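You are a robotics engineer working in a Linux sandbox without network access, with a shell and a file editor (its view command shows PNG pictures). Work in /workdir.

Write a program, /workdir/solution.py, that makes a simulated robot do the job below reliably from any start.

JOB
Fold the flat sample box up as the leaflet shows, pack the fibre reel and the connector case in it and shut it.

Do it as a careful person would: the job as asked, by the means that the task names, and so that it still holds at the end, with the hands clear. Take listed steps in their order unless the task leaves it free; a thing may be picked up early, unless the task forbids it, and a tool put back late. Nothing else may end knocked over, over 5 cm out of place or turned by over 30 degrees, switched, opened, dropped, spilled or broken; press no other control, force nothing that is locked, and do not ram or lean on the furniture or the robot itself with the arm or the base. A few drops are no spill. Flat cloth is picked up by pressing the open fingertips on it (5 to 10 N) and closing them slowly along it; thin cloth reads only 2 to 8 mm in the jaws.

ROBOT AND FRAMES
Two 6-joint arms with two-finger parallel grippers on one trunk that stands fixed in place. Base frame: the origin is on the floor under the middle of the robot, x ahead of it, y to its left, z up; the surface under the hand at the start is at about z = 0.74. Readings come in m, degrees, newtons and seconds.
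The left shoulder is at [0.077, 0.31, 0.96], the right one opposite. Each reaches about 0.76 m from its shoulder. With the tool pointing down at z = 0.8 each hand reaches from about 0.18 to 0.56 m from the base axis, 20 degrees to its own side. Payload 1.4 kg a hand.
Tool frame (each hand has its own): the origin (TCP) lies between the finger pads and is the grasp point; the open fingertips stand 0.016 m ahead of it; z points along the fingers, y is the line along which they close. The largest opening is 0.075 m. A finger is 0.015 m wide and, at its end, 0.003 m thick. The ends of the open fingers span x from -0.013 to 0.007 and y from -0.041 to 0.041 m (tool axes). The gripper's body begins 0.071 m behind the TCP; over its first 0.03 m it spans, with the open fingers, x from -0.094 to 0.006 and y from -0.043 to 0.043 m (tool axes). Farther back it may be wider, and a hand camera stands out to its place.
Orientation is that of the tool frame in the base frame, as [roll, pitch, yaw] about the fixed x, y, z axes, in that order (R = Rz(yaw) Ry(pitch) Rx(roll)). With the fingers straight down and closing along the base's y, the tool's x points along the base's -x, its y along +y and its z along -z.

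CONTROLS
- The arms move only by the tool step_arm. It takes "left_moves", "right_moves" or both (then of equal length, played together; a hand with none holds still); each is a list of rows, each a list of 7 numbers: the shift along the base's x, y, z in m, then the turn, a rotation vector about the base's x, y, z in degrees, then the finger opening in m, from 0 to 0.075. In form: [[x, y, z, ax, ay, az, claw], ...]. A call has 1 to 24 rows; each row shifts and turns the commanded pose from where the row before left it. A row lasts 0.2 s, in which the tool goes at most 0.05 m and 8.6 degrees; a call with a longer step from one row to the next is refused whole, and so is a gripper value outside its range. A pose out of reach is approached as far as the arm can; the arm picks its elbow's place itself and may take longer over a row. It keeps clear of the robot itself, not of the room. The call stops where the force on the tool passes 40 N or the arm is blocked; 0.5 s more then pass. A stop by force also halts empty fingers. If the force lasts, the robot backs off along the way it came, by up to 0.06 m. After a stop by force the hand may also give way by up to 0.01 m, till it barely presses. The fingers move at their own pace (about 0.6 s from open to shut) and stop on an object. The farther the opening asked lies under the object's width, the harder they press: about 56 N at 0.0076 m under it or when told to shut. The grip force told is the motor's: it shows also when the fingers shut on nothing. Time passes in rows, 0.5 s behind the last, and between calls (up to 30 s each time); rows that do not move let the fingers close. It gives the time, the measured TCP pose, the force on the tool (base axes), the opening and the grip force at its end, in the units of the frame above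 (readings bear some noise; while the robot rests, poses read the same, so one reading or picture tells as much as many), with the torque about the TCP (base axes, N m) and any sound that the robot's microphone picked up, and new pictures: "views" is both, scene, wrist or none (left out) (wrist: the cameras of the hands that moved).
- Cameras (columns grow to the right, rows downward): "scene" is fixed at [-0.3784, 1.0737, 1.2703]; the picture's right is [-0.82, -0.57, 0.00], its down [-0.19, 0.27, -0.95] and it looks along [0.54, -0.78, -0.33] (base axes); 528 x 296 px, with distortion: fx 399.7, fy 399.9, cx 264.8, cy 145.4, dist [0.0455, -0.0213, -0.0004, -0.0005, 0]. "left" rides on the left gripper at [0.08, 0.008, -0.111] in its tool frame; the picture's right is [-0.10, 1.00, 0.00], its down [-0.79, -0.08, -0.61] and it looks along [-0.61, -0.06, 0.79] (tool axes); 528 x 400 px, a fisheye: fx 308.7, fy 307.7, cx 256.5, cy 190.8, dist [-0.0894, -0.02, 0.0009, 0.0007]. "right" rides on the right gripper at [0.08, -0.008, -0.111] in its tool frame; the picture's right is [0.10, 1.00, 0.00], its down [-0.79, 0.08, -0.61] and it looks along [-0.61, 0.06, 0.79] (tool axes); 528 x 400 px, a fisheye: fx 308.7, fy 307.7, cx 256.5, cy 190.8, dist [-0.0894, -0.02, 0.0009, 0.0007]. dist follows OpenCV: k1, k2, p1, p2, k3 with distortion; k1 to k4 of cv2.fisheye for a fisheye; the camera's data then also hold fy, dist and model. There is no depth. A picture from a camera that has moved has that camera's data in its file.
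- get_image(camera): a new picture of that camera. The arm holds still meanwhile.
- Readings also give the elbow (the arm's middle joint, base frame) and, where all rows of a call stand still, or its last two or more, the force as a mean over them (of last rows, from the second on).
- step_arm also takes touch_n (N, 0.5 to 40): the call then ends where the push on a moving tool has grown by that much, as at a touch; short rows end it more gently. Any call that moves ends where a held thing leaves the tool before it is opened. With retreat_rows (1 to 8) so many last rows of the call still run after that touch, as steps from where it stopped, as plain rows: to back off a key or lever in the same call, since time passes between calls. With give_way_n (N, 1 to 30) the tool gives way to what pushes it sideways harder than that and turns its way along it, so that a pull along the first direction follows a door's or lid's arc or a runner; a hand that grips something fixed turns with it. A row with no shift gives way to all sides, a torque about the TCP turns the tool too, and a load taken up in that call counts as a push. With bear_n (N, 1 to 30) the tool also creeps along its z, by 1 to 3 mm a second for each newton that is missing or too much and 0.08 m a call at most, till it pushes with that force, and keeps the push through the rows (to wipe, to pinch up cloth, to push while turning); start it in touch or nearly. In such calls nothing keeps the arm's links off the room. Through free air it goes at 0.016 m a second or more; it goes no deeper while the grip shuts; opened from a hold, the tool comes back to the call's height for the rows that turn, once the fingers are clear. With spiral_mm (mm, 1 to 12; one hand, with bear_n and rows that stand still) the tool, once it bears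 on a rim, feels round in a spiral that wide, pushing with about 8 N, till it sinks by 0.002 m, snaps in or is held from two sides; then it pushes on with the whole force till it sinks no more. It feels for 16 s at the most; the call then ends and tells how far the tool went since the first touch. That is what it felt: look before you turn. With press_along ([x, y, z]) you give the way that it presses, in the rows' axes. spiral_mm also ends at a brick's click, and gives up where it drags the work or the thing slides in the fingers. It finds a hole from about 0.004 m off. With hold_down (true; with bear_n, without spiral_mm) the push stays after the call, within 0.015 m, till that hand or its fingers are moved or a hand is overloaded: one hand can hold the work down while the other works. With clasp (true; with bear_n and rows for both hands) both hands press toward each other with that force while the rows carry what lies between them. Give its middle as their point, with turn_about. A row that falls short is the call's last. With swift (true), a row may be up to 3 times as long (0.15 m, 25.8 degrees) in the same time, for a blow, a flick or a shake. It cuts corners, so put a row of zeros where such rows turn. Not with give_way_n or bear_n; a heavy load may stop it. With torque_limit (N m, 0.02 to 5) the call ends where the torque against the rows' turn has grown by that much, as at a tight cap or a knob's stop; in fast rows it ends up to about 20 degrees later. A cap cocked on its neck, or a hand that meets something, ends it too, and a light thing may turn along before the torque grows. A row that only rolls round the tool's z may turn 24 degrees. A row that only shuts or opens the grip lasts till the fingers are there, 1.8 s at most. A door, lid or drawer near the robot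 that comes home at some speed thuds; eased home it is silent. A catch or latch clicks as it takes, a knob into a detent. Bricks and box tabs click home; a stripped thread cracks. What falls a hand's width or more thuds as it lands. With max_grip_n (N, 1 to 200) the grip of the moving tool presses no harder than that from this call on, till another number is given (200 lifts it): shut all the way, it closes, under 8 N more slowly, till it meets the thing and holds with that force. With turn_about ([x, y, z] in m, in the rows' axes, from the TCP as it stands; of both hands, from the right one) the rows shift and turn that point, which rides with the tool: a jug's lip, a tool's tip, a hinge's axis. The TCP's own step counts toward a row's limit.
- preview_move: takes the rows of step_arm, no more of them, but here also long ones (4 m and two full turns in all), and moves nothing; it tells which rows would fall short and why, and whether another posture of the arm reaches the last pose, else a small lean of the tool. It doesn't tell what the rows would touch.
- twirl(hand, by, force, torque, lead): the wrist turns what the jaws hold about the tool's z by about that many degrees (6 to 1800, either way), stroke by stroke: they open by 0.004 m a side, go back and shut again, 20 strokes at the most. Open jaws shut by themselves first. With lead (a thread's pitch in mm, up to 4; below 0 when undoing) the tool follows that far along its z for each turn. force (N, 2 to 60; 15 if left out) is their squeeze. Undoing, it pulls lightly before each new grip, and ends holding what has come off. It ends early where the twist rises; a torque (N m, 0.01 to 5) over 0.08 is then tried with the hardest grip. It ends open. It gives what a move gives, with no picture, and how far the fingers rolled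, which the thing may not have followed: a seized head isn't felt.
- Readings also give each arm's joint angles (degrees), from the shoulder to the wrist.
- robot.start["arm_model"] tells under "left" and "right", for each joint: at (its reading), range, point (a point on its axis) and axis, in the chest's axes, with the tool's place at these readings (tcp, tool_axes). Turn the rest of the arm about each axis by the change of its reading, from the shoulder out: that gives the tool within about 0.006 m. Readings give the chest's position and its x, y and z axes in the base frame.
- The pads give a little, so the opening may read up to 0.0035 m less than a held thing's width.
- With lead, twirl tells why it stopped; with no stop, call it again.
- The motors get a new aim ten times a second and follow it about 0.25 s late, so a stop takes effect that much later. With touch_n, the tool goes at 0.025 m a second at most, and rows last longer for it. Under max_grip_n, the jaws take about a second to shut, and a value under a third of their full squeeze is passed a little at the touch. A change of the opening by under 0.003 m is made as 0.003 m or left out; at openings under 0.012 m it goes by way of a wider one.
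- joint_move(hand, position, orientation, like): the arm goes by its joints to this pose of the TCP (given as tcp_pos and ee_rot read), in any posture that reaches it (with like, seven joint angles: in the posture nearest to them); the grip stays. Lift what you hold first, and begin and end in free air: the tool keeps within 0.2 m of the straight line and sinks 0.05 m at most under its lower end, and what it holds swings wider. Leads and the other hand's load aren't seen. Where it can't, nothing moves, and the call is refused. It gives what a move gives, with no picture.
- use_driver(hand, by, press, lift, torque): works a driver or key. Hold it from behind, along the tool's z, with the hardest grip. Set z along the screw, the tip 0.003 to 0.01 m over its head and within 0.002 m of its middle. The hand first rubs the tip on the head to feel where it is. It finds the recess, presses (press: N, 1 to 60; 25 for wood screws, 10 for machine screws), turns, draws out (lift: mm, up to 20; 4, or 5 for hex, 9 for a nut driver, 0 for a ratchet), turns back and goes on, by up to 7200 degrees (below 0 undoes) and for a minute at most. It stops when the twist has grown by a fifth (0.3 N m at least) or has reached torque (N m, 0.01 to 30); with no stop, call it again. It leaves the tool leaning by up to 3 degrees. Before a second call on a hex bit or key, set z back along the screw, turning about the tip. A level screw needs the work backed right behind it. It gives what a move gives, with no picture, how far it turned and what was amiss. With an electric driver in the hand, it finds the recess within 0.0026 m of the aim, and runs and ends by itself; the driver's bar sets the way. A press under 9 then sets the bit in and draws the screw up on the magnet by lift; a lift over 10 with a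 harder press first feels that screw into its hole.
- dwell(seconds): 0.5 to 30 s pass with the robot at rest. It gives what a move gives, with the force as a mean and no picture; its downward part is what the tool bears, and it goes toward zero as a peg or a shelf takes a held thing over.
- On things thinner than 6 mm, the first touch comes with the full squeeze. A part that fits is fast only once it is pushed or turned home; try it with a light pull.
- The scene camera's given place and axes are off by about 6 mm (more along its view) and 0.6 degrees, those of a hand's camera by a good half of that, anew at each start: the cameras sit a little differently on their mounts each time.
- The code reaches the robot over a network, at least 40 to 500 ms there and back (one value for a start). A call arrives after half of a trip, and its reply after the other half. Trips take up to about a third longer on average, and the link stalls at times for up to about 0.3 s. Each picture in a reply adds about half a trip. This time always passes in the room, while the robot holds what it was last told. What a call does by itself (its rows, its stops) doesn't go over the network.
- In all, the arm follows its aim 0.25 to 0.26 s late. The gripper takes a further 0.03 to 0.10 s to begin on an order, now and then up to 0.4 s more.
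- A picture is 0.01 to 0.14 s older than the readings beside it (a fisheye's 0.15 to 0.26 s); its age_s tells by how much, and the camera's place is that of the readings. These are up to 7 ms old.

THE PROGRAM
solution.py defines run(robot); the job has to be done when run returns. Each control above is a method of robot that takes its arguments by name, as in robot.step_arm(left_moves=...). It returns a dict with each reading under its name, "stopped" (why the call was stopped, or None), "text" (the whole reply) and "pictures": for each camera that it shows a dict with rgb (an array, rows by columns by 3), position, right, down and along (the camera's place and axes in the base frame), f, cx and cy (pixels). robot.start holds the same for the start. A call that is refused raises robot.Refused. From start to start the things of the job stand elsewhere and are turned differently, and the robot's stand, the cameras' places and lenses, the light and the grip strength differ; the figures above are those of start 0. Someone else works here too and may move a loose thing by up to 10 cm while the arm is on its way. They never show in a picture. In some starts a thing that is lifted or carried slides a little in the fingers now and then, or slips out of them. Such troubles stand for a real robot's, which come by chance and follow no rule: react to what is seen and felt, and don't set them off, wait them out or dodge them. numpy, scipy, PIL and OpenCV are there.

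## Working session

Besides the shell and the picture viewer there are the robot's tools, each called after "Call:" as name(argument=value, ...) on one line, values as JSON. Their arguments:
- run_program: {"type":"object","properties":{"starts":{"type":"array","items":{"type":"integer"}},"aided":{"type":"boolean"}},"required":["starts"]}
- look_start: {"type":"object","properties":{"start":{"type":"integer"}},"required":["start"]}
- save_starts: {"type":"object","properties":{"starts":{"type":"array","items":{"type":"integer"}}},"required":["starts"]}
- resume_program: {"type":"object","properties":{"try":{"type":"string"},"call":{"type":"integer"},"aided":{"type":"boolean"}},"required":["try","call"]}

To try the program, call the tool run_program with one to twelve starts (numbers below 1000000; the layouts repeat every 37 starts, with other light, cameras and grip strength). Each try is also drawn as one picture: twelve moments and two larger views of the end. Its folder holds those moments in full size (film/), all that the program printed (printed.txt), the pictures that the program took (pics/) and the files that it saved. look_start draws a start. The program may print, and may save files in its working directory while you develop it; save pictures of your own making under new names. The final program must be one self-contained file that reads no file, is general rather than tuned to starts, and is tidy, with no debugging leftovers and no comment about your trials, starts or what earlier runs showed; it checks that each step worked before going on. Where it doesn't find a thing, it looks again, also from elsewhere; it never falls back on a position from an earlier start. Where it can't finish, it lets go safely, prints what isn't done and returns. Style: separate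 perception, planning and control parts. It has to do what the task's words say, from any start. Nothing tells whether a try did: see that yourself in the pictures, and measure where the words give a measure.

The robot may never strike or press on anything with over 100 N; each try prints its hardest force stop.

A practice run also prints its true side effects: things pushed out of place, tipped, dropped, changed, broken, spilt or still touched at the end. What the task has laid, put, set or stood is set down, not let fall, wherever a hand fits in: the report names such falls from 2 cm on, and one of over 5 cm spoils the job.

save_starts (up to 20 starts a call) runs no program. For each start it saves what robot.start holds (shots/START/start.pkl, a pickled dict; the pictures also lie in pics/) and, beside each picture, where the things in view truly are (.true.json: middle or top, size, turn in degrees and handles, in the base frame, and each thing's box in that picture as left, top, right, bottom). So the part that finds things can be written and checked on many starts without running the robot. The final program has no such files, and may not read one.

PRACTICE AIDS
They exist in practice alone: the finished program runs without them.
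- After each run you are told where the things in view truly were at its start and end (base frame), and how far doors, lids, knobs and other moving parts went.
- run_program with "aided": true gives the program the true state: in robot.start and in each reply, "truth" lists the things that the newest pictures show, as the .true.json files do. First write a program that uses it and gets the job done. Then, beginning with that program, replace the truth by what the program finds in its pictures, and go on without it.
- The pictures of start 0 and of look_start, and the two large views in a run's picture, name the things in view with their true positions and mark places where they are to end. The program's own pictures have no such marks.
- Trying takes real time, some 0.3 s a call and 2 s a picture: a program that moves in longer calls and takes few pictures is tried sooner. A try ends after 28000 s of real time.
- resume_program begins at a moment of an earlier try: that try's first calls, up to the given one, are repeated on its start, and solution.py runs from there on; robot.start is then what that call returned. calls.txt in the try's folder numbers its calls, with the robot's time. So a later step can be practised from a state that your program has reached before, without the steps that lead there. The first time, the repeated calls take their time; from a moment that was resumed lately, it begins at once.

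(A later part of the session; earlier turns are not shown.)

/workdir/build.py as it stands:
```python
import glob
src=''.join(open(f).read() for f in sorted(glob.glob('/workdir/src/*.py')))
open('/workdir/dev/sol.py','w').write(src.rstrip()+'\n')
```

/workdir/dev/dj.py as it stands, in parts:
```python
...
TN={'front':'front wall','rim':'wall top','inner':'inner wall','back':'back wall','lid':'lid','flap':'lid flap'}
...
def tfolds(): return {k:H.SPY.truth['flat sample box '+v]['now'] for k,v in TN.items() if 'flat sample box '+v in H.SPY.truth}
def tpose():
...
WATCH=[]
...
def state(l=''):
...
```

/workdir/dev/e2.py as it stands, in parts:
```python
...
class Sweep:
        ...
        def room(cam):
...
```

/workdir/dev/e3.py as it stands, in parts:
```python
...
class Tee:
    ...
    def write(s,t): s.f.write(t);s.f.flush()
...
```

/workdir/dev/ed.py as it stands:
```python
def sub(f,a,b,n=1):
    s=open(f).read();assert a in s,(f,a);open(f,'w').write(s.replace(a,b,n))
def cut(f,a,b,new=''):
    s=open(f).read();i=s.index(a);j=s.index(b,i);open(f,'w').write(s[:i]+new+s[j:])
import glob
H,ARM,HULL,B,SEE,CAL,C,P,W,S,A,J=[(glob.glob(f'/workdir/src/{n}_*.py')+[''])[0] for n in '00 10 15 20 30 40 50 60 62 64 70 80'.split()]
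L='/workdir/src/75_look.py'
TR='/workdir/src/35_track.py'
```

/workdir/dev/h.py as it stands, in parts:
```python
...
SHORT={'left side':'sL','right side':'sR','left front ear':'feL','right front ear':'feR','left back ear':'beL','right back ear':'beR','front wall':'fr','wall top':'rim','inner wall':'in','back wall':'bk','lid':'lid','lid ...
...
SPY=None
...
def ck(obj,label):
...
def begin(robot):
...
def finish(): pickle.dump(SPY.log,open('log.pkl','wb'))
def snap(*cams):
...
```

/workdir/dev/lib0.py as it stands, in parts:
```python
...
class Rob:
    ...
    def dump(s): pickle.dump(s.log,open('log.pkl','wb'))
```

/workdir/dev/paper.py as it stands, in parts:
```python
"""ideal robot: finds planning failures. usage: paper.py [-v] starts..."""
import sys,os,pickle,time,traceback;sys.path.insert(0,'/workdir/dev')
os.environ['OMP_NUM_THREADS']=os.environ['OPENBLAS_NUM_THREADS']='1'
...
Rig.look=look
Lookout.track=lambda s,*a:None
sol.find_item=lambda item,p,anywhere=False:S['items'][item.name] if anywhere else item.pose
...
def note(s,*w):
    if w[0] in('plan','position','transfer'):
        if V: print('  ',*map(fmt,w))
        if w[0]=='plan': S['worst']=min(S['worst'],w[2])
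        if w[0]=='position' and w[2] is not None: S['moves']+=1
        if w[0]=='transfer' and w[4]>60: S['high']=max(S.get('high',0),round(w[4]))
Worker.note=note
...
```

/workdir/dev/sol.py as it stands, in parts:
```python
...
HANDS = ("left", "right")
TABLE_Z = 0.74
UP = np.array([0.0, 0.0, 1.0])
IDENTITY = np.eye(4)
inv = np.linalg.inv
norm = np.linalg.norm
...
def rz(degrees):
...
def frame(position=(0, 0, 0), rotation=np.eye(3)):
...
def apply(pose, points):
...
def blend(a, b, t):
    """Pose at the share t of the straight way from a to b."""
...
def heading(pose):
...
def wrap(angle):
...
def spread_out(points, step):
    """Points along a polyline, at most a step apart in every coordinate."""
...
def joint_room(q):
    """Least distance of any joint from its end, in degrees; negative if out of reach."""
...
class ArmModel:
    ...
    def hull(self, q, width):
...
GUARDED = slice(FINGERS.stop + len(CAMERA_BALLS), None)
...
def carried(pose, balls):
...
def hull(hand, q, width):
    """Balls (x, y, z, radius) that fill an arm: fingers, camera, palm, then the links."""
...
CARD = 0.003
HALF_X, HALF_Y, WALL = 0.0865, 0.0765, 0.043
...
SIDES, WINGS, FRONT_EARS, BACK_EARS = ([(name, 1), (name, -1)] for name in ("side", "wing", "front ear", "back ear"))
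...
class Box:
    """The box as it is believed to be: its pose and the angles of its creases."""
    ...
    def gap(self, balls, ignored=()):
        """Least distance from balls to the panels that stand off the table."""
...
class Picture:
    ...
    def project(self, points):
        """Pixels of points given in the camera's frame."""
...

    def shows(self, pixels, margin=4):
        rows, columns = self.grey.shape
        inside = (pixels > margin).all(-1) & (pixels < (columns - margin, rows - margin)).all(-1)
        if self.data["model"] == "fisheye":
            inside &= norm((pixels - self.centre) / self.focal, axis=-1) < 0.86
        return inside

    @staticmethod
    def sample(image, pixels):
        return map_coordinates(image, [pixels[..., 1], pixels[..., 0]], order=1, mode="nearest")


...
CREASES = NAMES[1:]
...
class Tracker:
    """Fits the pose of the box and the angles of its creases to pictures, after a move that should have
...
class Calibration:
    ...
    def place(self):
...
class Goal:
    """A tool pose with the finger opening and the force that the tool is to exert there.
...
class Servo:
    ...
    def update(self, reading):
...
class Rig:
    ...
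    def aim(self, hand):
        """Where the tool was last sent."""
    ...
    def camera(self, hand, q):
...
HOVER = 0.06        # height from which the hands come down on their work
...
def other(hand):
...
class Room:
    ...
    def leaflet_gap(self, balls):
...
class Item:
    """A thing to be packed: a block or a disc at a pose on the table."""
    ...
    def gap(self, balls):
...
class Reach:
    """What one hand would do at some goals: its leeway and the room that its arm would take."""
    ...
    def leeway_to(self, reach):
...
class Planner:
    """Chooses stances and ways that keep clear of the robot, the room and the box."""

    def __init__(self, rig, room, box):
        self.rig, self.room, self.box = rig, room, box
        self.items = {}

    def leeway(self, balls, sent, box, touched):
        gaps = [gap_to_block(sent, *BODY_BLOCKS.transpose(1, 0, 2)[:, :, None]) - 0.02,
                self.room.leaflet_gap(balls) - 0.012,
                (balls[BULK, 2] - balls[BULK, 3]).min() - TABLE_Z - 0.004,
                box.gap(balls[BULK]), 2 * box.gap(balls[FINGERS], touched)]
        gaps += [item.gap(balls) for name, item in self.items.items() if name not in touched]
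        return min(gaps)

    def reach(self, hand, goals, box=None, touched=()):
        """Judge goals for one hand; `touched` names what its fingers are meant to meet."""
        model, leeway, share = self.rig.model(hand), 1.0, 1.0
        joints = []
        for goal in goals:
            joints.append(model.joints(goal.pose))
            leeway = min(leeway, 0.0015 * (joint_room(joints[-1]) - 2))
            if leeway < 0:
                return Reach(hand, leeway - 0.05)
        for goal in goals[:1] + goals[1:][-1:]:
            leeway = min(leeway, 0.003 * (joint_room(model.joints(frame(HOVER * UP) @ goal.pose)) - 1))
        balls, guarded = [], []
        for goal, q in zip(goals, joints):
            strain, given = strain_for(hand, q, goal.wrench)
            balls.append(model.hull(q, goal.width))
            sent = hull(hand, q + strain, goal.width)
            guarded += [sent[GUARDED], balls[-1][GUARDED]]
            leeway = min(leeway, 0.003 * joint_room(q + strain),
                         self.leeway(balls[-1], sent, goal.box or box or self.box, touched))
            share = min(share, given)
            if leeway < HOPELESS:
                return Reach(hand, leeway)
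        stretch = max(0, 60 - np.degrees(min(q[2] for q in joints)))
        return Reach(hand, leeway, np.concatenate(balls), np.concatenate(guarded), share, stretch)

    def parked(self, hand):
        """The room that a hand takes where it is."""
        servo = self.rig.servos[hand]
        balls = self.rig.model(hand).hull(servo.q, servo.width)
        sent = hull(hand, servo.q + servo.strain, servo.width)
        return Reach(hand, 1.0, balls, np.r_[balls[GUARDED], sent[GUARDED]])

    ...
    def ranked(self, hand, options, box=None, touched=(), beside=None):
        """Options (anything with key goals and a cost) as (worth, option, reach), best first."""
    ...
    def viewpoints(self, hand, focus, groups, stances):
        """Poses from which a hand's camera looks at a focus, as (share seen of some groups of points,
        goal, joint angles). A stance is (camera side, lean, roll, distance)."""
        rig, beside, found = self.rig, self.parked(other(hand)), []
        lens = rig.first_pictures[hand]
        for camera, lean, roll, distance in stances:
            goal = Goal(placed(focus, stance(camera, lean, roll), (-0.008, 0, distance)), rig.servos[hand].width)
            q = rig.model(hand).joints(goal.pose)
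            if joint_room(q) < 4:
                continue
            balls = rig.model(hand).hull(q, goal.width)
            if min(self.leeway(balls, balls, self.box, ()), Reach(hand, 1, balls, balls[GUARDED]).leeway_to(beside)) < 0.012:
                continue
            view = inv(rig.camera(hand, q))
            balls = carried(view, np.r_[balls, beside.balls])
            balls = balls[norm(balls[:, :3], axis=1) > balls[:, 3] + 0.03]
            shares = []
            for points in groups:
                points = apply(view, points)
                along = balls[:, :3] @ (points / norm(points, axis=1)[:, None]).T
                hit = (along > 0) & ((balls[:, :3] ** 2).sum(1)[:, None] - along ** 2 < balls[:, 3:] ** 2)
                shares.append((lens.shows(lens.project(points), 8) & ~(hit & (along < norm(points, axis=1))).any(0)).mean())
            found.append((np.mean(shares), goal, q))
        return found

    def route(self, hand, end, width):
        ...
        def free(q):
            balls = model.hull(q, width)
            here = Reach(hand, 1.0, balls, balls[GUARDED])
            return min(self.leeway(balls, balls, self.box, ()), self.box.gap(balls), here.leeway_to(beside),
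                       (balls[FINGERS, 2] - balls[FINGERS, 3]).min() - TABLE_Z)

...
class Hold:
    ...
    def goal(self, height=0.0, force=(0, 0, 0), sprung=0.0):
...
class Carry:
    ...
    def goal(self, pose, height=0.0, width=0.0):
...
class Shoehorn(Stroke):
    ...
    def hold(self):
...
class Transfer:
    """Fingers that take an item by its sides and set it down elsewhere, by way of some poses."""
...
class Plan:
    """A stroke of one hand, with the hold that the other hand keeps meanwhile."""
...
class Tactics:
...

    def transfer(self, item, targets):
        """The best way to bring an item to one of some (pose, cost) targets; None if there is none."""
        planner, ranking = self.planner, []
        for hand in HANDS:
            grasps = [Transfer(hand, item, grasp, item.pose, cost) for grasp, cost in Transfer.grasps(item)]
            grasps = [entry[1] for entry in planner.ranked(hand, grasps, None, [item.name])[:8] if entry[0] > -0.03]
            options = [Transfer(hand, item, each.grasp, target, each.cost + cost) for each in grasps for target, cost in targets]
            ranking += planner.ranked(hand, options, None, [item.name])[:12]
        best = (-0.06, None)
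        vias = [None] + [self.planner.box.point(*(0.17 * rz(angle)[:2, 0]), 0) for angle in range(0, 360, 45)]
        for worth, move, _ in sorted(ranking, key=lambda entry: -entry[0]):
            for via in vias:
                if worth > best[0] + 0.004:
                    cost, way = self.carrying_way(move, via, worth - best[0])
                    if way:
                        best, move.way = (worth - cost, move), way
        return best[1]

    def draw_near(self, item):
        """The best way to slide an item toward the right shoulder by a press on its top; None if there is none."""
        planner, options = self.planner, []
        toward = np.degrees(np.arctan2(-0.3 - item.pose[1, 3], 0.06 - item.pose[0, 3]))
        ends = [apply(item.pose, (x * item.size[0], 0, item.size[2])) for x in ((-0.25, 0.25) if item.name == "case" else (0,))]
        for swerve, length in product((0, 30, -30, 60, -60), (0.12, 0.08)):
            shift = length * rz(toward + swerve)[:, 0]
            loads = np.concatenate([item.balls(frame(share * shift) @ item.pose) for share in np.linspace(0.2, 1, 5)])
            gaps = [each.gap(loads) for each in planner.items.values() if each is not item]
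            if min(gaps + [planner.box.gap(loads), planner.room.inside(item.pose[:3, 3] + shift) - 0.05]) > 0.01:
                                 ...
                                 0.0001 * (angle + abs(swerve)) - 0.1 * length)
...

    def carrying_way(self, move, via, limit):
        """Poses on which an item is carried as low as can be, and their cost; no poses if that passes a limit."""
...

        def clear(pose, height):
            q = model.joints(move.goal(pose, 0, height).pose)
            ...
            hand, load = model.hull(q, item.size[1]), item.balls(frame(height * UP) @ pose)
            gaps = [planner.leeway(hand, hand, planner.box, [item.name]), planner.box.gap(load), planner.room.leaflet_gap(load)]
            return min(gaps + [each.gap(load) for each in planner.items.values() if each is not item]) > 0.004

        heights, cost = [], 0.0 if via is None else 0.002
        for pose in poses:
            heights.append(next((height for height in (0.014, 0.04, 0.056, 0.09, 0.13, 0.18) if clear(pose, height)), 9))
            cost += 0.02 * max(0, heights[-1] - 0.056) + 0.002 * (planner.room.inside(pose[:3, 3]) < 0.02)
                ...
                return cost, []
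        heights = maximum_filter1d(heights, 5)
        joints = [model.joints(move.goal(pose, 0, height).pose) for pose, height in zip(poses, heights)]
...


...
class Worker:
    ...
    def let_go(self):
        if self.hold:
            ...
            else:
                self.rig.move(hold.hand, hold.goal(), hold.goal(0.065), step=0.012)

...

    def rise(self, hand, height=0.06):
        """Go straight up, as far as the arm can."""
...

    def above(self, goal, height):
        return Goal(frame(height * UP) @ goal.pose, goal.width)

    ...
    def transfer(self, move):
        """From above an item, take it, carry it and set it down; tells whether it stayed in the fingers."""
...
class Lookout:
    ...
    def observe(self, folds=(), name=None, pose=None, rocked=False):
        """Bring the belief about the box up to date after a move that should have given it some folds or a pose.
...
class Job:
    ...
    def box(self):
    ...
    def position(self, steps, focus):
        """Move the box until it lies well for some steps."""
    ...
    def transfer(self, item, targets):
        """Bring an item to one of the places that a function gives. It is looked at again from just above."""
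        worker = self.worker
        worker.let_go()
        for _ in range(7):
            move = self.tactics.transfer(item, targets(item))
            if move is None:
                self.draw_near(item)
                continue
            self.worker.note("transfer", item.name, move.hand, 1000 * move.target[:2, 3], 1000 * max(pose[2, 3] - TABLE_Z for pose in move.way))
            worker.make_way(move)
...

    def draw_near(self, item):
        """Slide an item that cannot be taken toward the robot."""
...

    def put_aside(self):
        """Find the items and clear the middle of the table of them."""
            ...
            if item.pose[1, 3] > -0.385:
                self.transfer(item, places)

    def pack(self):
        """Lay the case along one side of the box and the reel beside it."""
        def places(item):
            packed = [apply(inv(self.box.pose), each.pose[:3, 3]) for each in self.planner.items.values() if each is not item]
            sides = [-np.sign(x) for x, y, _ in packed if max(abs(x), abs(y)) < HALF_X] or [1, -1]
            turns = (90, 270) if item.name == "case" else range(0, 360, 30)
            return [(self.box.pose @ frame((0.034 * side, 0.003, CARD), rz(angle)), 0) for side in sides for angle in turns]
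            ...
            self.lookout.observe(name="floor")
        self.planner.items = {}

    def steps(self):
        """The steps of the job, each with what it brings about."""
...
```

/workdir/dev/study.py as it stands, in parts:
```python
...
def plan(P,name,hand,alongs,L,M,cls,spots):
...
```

```bash
cd /workdir; cat > /tmp/e.py <<'EOF'
import sys;sys.path.insert(0,'dev')
from ed import *
# guard: hover poses and nominal hulls
sub(P,'''        for goal in goals[:1] + goals[1:][-1:]:
            leeway = min(leeway, 0.003 * (joint_room(model.joints(frame(HOVER * UP) @ goal.pose)) - 1))
        balls, guarded = [], []
''','''        hovering = [model.joints(frame(HOVER * UP) @ goal.pose) for goal in goals[:1] + goals[1:][-1:]]
        leeway = min(leeway, 0.003 * (min(map(joint_room, hovering)) - 1))
        balls, guarded = [], []
''')
sub(P,"guarded += [sent[GUARDED], balls[-1][GUARDED]]","guarded += [sent[GUARDED], hull(hand, q, 0)[GUARDED]]")
sub(P,"        stretch = max(0, 60","        guarded += [hull(hand, q, 0)[GUARDED] for q in hovering if len(goals) > 1]\n        stretch = max(0, 60")
cut(P,"    def parked(","    @staticmethod\n    def worth",'''    def standing(self, hand, q, width):
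        """The room that a hand takes in free air."""
        return Reach(hand, 1.0, self.rig.model(hand).hull(q, width), hull(hand, q, width)[GUARDED])

    def parked(self, hand):
        """The room that a hand takes where it is."""
        servo = self.rig.servos[hand]
        here = self.standing(hand, servo.q, servo.width)
        here.sent = np.r_[here.sent, hull(hand, servo.q + servo.strain, servo.width)[GUARDED]]
        return here

''')
sub(P,'''            balls = rig.model(hand).hull(q, goal.width)
            if min(self.leeway(balls, balls, self.box, ()), Reach(hand, 1, balls, balls[GUARDED]).leeway_to(beside)) < 0.012:
                continue
            view = inv(rig.camera(hand, q))
            balls = carried(view, np.r_[balls, beside.balls])''','''            here = self.standing(hand, q, goal.width)
            if min(self.leeway(here.balls, here.balls, self.box, ()), here.leeway_to(beside)) < 0.012:
                continue
            view = inv(rig.camera(hand, q))
            balls = carried(view, np.r_[here.balls, beside.balls])''')
sub(P,"lens.shows(lens.project(points), 8)","lens.shows(lens.project(points), 14)")
sub(P,'''            balls = model.hull(q, width)
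            here = Reach(hand, 1.0, balls, balls[GUARDED])
''','''            here = self.standing(hand, q, width)
            balls = here.balls
''')
cut(A,"    def rise(","    def above(",'''    def headroom(self, hand, pose, height):
        """How much of a height a hand can rise from a pose, within its reach and clear of the other arm."""
        beside, width = self.planner.parked(other(hand)), self.rig.servos[hand].width
        joints = [self.rig.model(hand).joints(frame(share * height * UP) @ pose) for share in np.linspace(0, 1, 6)]
        leeways = [self.planner.standing(hand, q, width).leeway_to(beside) if joint_room(q) > 0.5 else -1 for q in joints]
        return height * np.cumprod(np.array(leeways[1:]) > min(0.004, max(leeways[0], -0.02) - 0.001)).mean()

    def rise(self, hand, height=0.06):
        """Go straight up, as far as there is room."""
        pose = self.rig.aim(hand)
        self.rig.move(hand, Goal(frame(self.headroom(hand, pose, height) * UP) @ pose), step=0.012)

''')
sub(A,"hold.goal(), hold.goal(0.065), step=0.012)","hold.goal(), hold.goal(self.headroom(hold.hand, hold.goal().pose, 0.065)), step=0.012)")

cut(S,"    def transfer(","    def draw_near",'''    def transfer(self, box, item, targets):
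        """The best way to bring an item to one of some (pose, cost) targets."""
        planner, ranking = self.planner, []
        for hand in HANDS:
            grasps = [Transfer(hand, item, grasp, item.pose, cost) for grasp, cost in Transfer.grasps(item)]
            grasps = [entry[1] for entry in planner.ranked(hand, grasps, box, [item.name])[:8] if entry[0] > -0.03]
            options = [Transfer(hand, item, each.grasp, target, each.cost + cost) for each in grasps for target, cost in targets]
            ranking += planner.ranked(hand, options, box, [item.name])
        best, tried = Plan(-0.05), []
        vias = [None] + [box.point(*(0.17 * rz(angle)[:2, 0]), 0) for angle in range(0, 360, 45)]
        for worth, move, _ in sorted(ranking, key=lambda entry: -entry[0]):
            rotation = (move.target @ move.grasp)[:3, :3]
            if worth > best.worth + 0.004 and len(tried) < 10 and all(norm(rotation - each) > 0.5 for each in tried):
                tried.append(rotation)
                for via in vias:
                    cost, way = self.carrying_way(box, move, via, worth - best.worth - 0.001)
                    if way:
                        best, move.way = Plan(worth - cost, move), way
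        return best

    def places_in(self, box, item):
        """Where an item may lie in the box: along one of its walls, and opposite to what is in it already."""
        spots = np.array([(0.036, 0.002), (-0.036, 0.002), (0, 0.032), (0, -0.029)])
        inside = [apply(inv(box.pose), each.pose[:3, 3])[:2] for each in self.planner.items.values() if each is not item]
        for packed in [place for place in inside if abs(place).max() < HALF_X]:
            spots = spots[[np.argmin(spots @ packed)]]
        return [(box.pose @ frame((x, y, CARD), rz(angle)), 0.002 * (x == 0)) for x, y in spots
                for angle in (range(0, 360, 30) if item.name == "reel" else (90, 270) if x else (0, 180))]

    def pack(self, box, name, present=None):
        """The way of an item into a box whose lid does not stand between them."""
        item = self.planner.items[name]
        x, y, _ = apply(inv(box.pose), item.pose[:3, 3])
        return Plan() if y > 0.8 * abs(x) else self.transfer(box, item, self.places_in(box, item))

''')
cut(S,"    def carrying_way(","        def clear(",'''    def carrying_way(self, box, move, via, limit):
        """Poses on which an item is carried as low as can be, and their cost; no poses if that passes a limit."""
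        planner, item, model = self.planner, move.item, self.planner.rig.model(move.hand)
        ends = [item.pose[:3, 3] * (1, 1, 0), move.target[:3, 3] * (1, 1, 0)]
        points = spread_out(np.array(ends[:1] + [via * (1, 1, 0)] + ends[1:] if via is not None else ends), 0.015)
        poses = [frame(point + TABLE_Z * UP, blend(item.pose, move.target, min(t, 1))[:3, :3])
                 for point, t in zip(points, np.linspace(0, 1.6, len(points)))]

''')
sub(S,"planner.leeway(hand, hand, planner.box, [item.name]), planner.box.gap(load)","planner.leeway(hand, hand, box, [item.name]), box.gap(load)")
sub(S,'''        for pose in poses:
            heights.append(next((height for height in (0.014, 0.04, 0.056, 0.09, 0.13, 0.18) if clear(pose, height)), 9))''','''        for pose in poses[::-1]:
            heights.append(next((height for height in (0.014, 0.04, 0.056, 0.09) if clear(pose, height)), 9))''')
sub(S,"maximum_filter1d(heights, 5)","maximum_filter1d(heights[::-1], 5)")
sub(J,"def transfer(self, item, targets):","def transfer(self, item, targets, remedy):")
sub(J,'''            move = self.tactics.transfer(item, targets(item))
            if move is None:
                self.draw_near(item)
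''','''            plan = self.tactics.transfer(self.box, item, targets(item))
            move = plan.stroke
            if plan.worth < (-0.05 if remedied else -0.005) or move is None:
                remedied = True
                remedy(item)
''')
sub(J,"        worker = self.worker\n        worker.let_go()\n        for _ in range(7)","        worker, remedied = self.worker, False\n        worker.let_go()\n        for _ in range(7)")
sub(J,"item.name, move.hand, 1000 * move.target","item.name, 1000 * plan.worth, move.hand, 1000 * move.target")
sub(J,"                self.transfer(item, places)\n\n    def pack","                self.transfer(item, places, self.draw_near)\n\n    def pack")
cut(J,"    def pack(self):","        self.planner.items = {}",'''    def pack(self):
        """Lay the case along one wall of the box and the reel beside it."""
        for name in ("case", "reel"):
            self.transfer(self.planner.items[name], lambda item: self.tactics.places_in(self.box, item), self.turn_to)
            self.lookout.observe(name="floor")
''')
sub(J,"    def put_aside(self):",'''    def turn_to(self, item):
        """Move the box so that an item can be brought into it; what is in it goes along."""
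        before, items = self.box.pose, self.planner.items
        packed = [items.pop(name) for name in list(items) if abs(apply(inv(before), items[name].pose[:3, 3])).max() < HALF_X]
        self.position([(self.tactics.pack, item.name)], (0, 0))
        for each in packed:
            each.pose = self.box.pose @ inv(before) @ each.pose
            items[each.name] = each

    def put_aside(self):''')
s=open('dev/paper.py').read()
s=s.replace("Lookout.track=lambda s,*a:None","""class FT:
    def __init__(s,before,expected,*a): s.box=expected;s.doubts={n:1 for n in CREASES}
    def fit(s,p): return s
    def quality(s,n=None): return 1
sol.Tracker=FT""").replace("w[0]=='transfer' and w[4]>60: S['high']=max(S.get('high',0),round(w[4]))","w[0]=='transfer' and w[5]>60: S['high']=max(S.get('high',0),round(w[5]))").replace("if w[0]=='plan':","if w[0] in('plan','transfer'):")
open('dev/paper.py','w').write(s)
EOF
python3 /tmp/e.py; python3 build.py; python3 dev/paper.py 9 3
```

```text
3: 0.35,0.07,168 e0.17 L0.57,-0.03 | 3:m 4:m 5:m 6:m 7:m 8:m 9:m 10:m 11:m 12:m 13:m 14:m 15:m | 436c 965s cpu82 
9: 0.51,0.18,168 e0.26 L0.69,-0.03 | 3:m 4:m 5:m 6:m 7:m 8:m 9:m 10:m 11:m 13:m FAIL 14 the reel cannot be carried | 392c 864s cpu97 
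```

```bash
cd /workdir; cat > /tmp/e.py <<'EOF'
import sys;sys.path.insert(0,'dev')
from ed import *
sub(P,"        self.items = {}\n","        self.items, self.packed = {}, {}\n")
sub(P,'''    """Chooses stances and ways that keep clear of the robot, the room and the box."""''','''    """Chooses stances and ways that keep clear of the robot, the room, the box and the items.
    The poses of packed items are in the box's frame."""''')
sub(P,"        return min(gaps)\n\n    def reach","        return min(gaps + [2 * item.gap(carried(inv(box.pose), balls)) + 0.005 for item in self.packed.values()])\n\n    def reach")
sub(S,'''        inside = [apply(inv(box.pose), each.pose[:3, 3])[:2] for each in self.planner.items.values() if each is not item]
        for packed in [place for place in inside if abs(place).max() < HALF_X]:
            spots = spots[[np.argmin(spots @ packed)]]
''','''        for packed in self.planner.packed.values():
            spots = spots[[np.argmin(spots @ packed.pose[:2, 3])]]
''')
sub(S,"box.gap(load), planner.room.leaflet_gap(load)]\n","box.gap(load), planner.room.leaflet_gap(load)]\n            gaps += [each.gap(carried(inv(box.pose), load)) for each in planner.packed.values()]\n")
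cut(J,"    def turn_to(","    def put_aside")
cut(J,"    def pack(self):","    def steps(",'''    def pack(self):
        """Lay the case along one wall of the box and the reel beside it."""
        planner = self.planner
        for name in ("case", "reel"):
            self.transfer(planner.items[name], lambda item: self.tactics.places_in(self.box, item),
                          lambda item: self.position([(self.tactics.pack, item.name)], (0, 0)))
            planner.packed[name] = Item(name, inv(self.box.pose) @ planner.items.pop(name).pose)
            self.lookout.observe(name="floor")

''')
EOF
python3 /tmp/e.py; python3 build.py; python3 dev/paper.py 9 -v | sed -n '/== 13/,$p'
```

```text
== 13 raising the back wall
   position 3 Carry:l->[0.4  0.08],158
   plan back 7 Raise:r(90,36,0)@[ 0.41 -0.01] Hold:l@[0.38 0.1 ]z[-0.1 -0.4] None
== 14 packing
   position 5 Carry:l->[0.41 0.09],-112
   transfer case 11 right [398.4  55.9] 56
   position 10 Carry:l->[0.38 0.02],112
   transfer reel 15 right [391.6 -14.1] 56
== 15 shutting the lid
   position 7 Carry:l->[0.38 0.05],-180
   plan back 7 Shut:r(90,45,0)@[ 0.38 -0.03] Hold:l@[0.38 0.12]z[ 0.  -0.6] None
9: 0.51,0.18,168 e0.26 L0.69,-0.03 | 3:m 4:m 5:m 6:m 7:m 8:m 9:m 10:m 11:m 13:m 14:mm 15:m | 441c 992s cpu115 
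```

```bash
cd /workdir; python3 - <<'EOF'
import sys;sys.path.insert(0,'dev')
from ed import *
sub(J,"self.position([(self.tactics.pack, item.name)], (0, 0)))","self.position([(self.tactics.pack, each) for each in planner.items], (0, 0)))")
EOF
cat > dev/e4.py <<'EOF'
"""full job in dev with the real tracker; compares with the truth and saves the observations"""
import sys; sys.path.insert(0,'/workdir/dev')
from h import *
import h as H, sol
from dj import TN,tfolds,tpose,titem,fmt,note,state,WATCH
OBS=[];MODE={};CUR={}
SH={k:SHORT[v] for k,v in TN.items()}
def raw(p): return dict(rgb=p.rgb,pose=p.pose,hand=p.hand,focal=p.focal,centre=p.centre,data=p.data,hidden=np.packbits(p.hidden))
def install():
    oi=Tracker.__init__
    def init(s,before,expected,worked,rocked): CUR.update(before=(before.pose,before.folds),prior=(expected.pose,expected.folds),worked=list(worked),rocked=rocked,pics=[],fresh=set());oi(s,before,expected,worked,rocked)
    Tracker.__init__=init
    of=Tracker.fit
    def fit(s,p): CUR['pics'].append(raw(p));CUR['fresh']|=set(H.SPY.fresh);return of(s,p)
    Tracker.fit=fit
    oo=Lookout.observe
    def observe(s,folds=(),name=None,**k):
        try: return oo(s,folds,name,**k)
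        finally:
          if CUR.get('pics') and 'flat sample box' in H.SPY.truth:
            snap('scene') if MODE.get('scene') else 0
            F=CUR['fresh']|set(H.SPY.fresh);b=s.planner.box;t=Box(s.off@tpose(),tfolds())
            OBS.append(dict(CUR,n=H.SPY.n,name=name or next(iter(folds),None),true=(t.pose,t.folds),fresh=F,packed={k:v.pose for k,v in s.planner.packed.items()}));CUR.clear()
            e=1000*(b.pose-t.pose)[:2,3];ey=np.degrees(wrap(heading(b.pose)-heading(t.pose)))
            o=[f"{SH[n]}={t.angle(n):.0f}"+(f"{b.angle(n)-t.angle(n):+.0f}" if abs(b.angle(n)-t.angle(n))>2.5 else '') for n in CREASES if 'flat sample box '+TN[n] in F and (abs(t.angle(n))>2.5 or abs(b.angle(n))>4)]
            print(f'\n[{H.SPY.n}]',*o,t.pose[:2,3].round(3),f'{np.degrees(heading(t.pose)):.0f} err {e[0]:.0f},{e[1]:.0f},{ey:.1f}',end=' ',flush=True)
    Lookout.observe=observe
    old=Lookout.survey
    def survey(s):
        s.off=IDENTITY
        if 'flat sample box' not in H.SPY.truth: return old(s)
        old(s);T0=tpose();s.off=s.rig.calibration.place()@inv(T0);r=s.planner.room
        print('off',(1000*(s.rig.calibration.place()-T0)[:2,3]).round(1),round(np.degrees(heading(s.off)),1),'edge',r.edge[0,3].round(3),'leaf',r.leaflet[:2,3].round(3),round(np.degrees(heading(r.leaflet))))
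    Lookout.survey=survey
install()
def watch_for(f):
    n=getattr(f,'args',[None])[0] if getattr(f,'args',None) else None
    WATCH[:]=[n] if n else {'roll_front':['front','rim','inner'],'raise_back':['back','lid'],'shut':['back','lid','flap'],'fold_side':SIDES}.get(getattr(f,'__name__',''),['lid'])
class Tee:
    def __init__(s): s.f=open('full.txt','w');s.o=sys.stdout
    def write(s,t): s.f.write(t);s.f.flush()
    def flush(s): pass
def go(robot,upto=99,verbose=False):
    out=sys.stdout
    if not verbose: sys.stdout=Tee()
    spy,job,label=begin(robot);t0=time.time();c0=time.process_time();brief=[];spy.maxbad=25
    try:
        if job is None: job=Job(spy);spy.rig=job.rig;label='-1'
        for i,(n,f) in enumerate(job.steps()):
            if i<=int(label): continue
            if i>upto: break
            print(f'\n== {i} {n}');watch_for(f);f();print();job.lookout.pictures=job.lookout.pictures*(i==0);ck(job,str(i));brief=[f'{i}:{spy.n}']
    except BaseException: traceback.print_exc(limit=-3,file=sys.stdout);brief.append(traceback.format_exc(limit=-1)[-160:])
    finally:
        sys.stdout=out;pickle.dump(OBS,open('obs.pkl','wb'))
        print(*brief,f'bad {spy.nbad} real {time.time()-t0:.0f} cpu {time.process_time()-c0:.0f}')
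        if 'flat sample box' in spy.truth: state('end')
        for e in spy.log: e[3].pop('pictures',0)
        finish()
EOF
cat solution.py; sed -i 's/e3/e4/' solution.py; python3 build.py; mkdir -p /tmp/snap && cp dev/*.py /tmp/snap/ && sed -i "s#/workdir/dev#/tmp/snap#" /tmp/snap/paper.py && (cd /tmp/snap; nohup nice python3 paper.py > /tmp/paper.txt 2>&1 &)
```

```text
import sys; sys.path.insert(0,'/workdir/dev')
from e3 import *
def run(robot):
    MODE['scene']=True
    go(robot,15)
```

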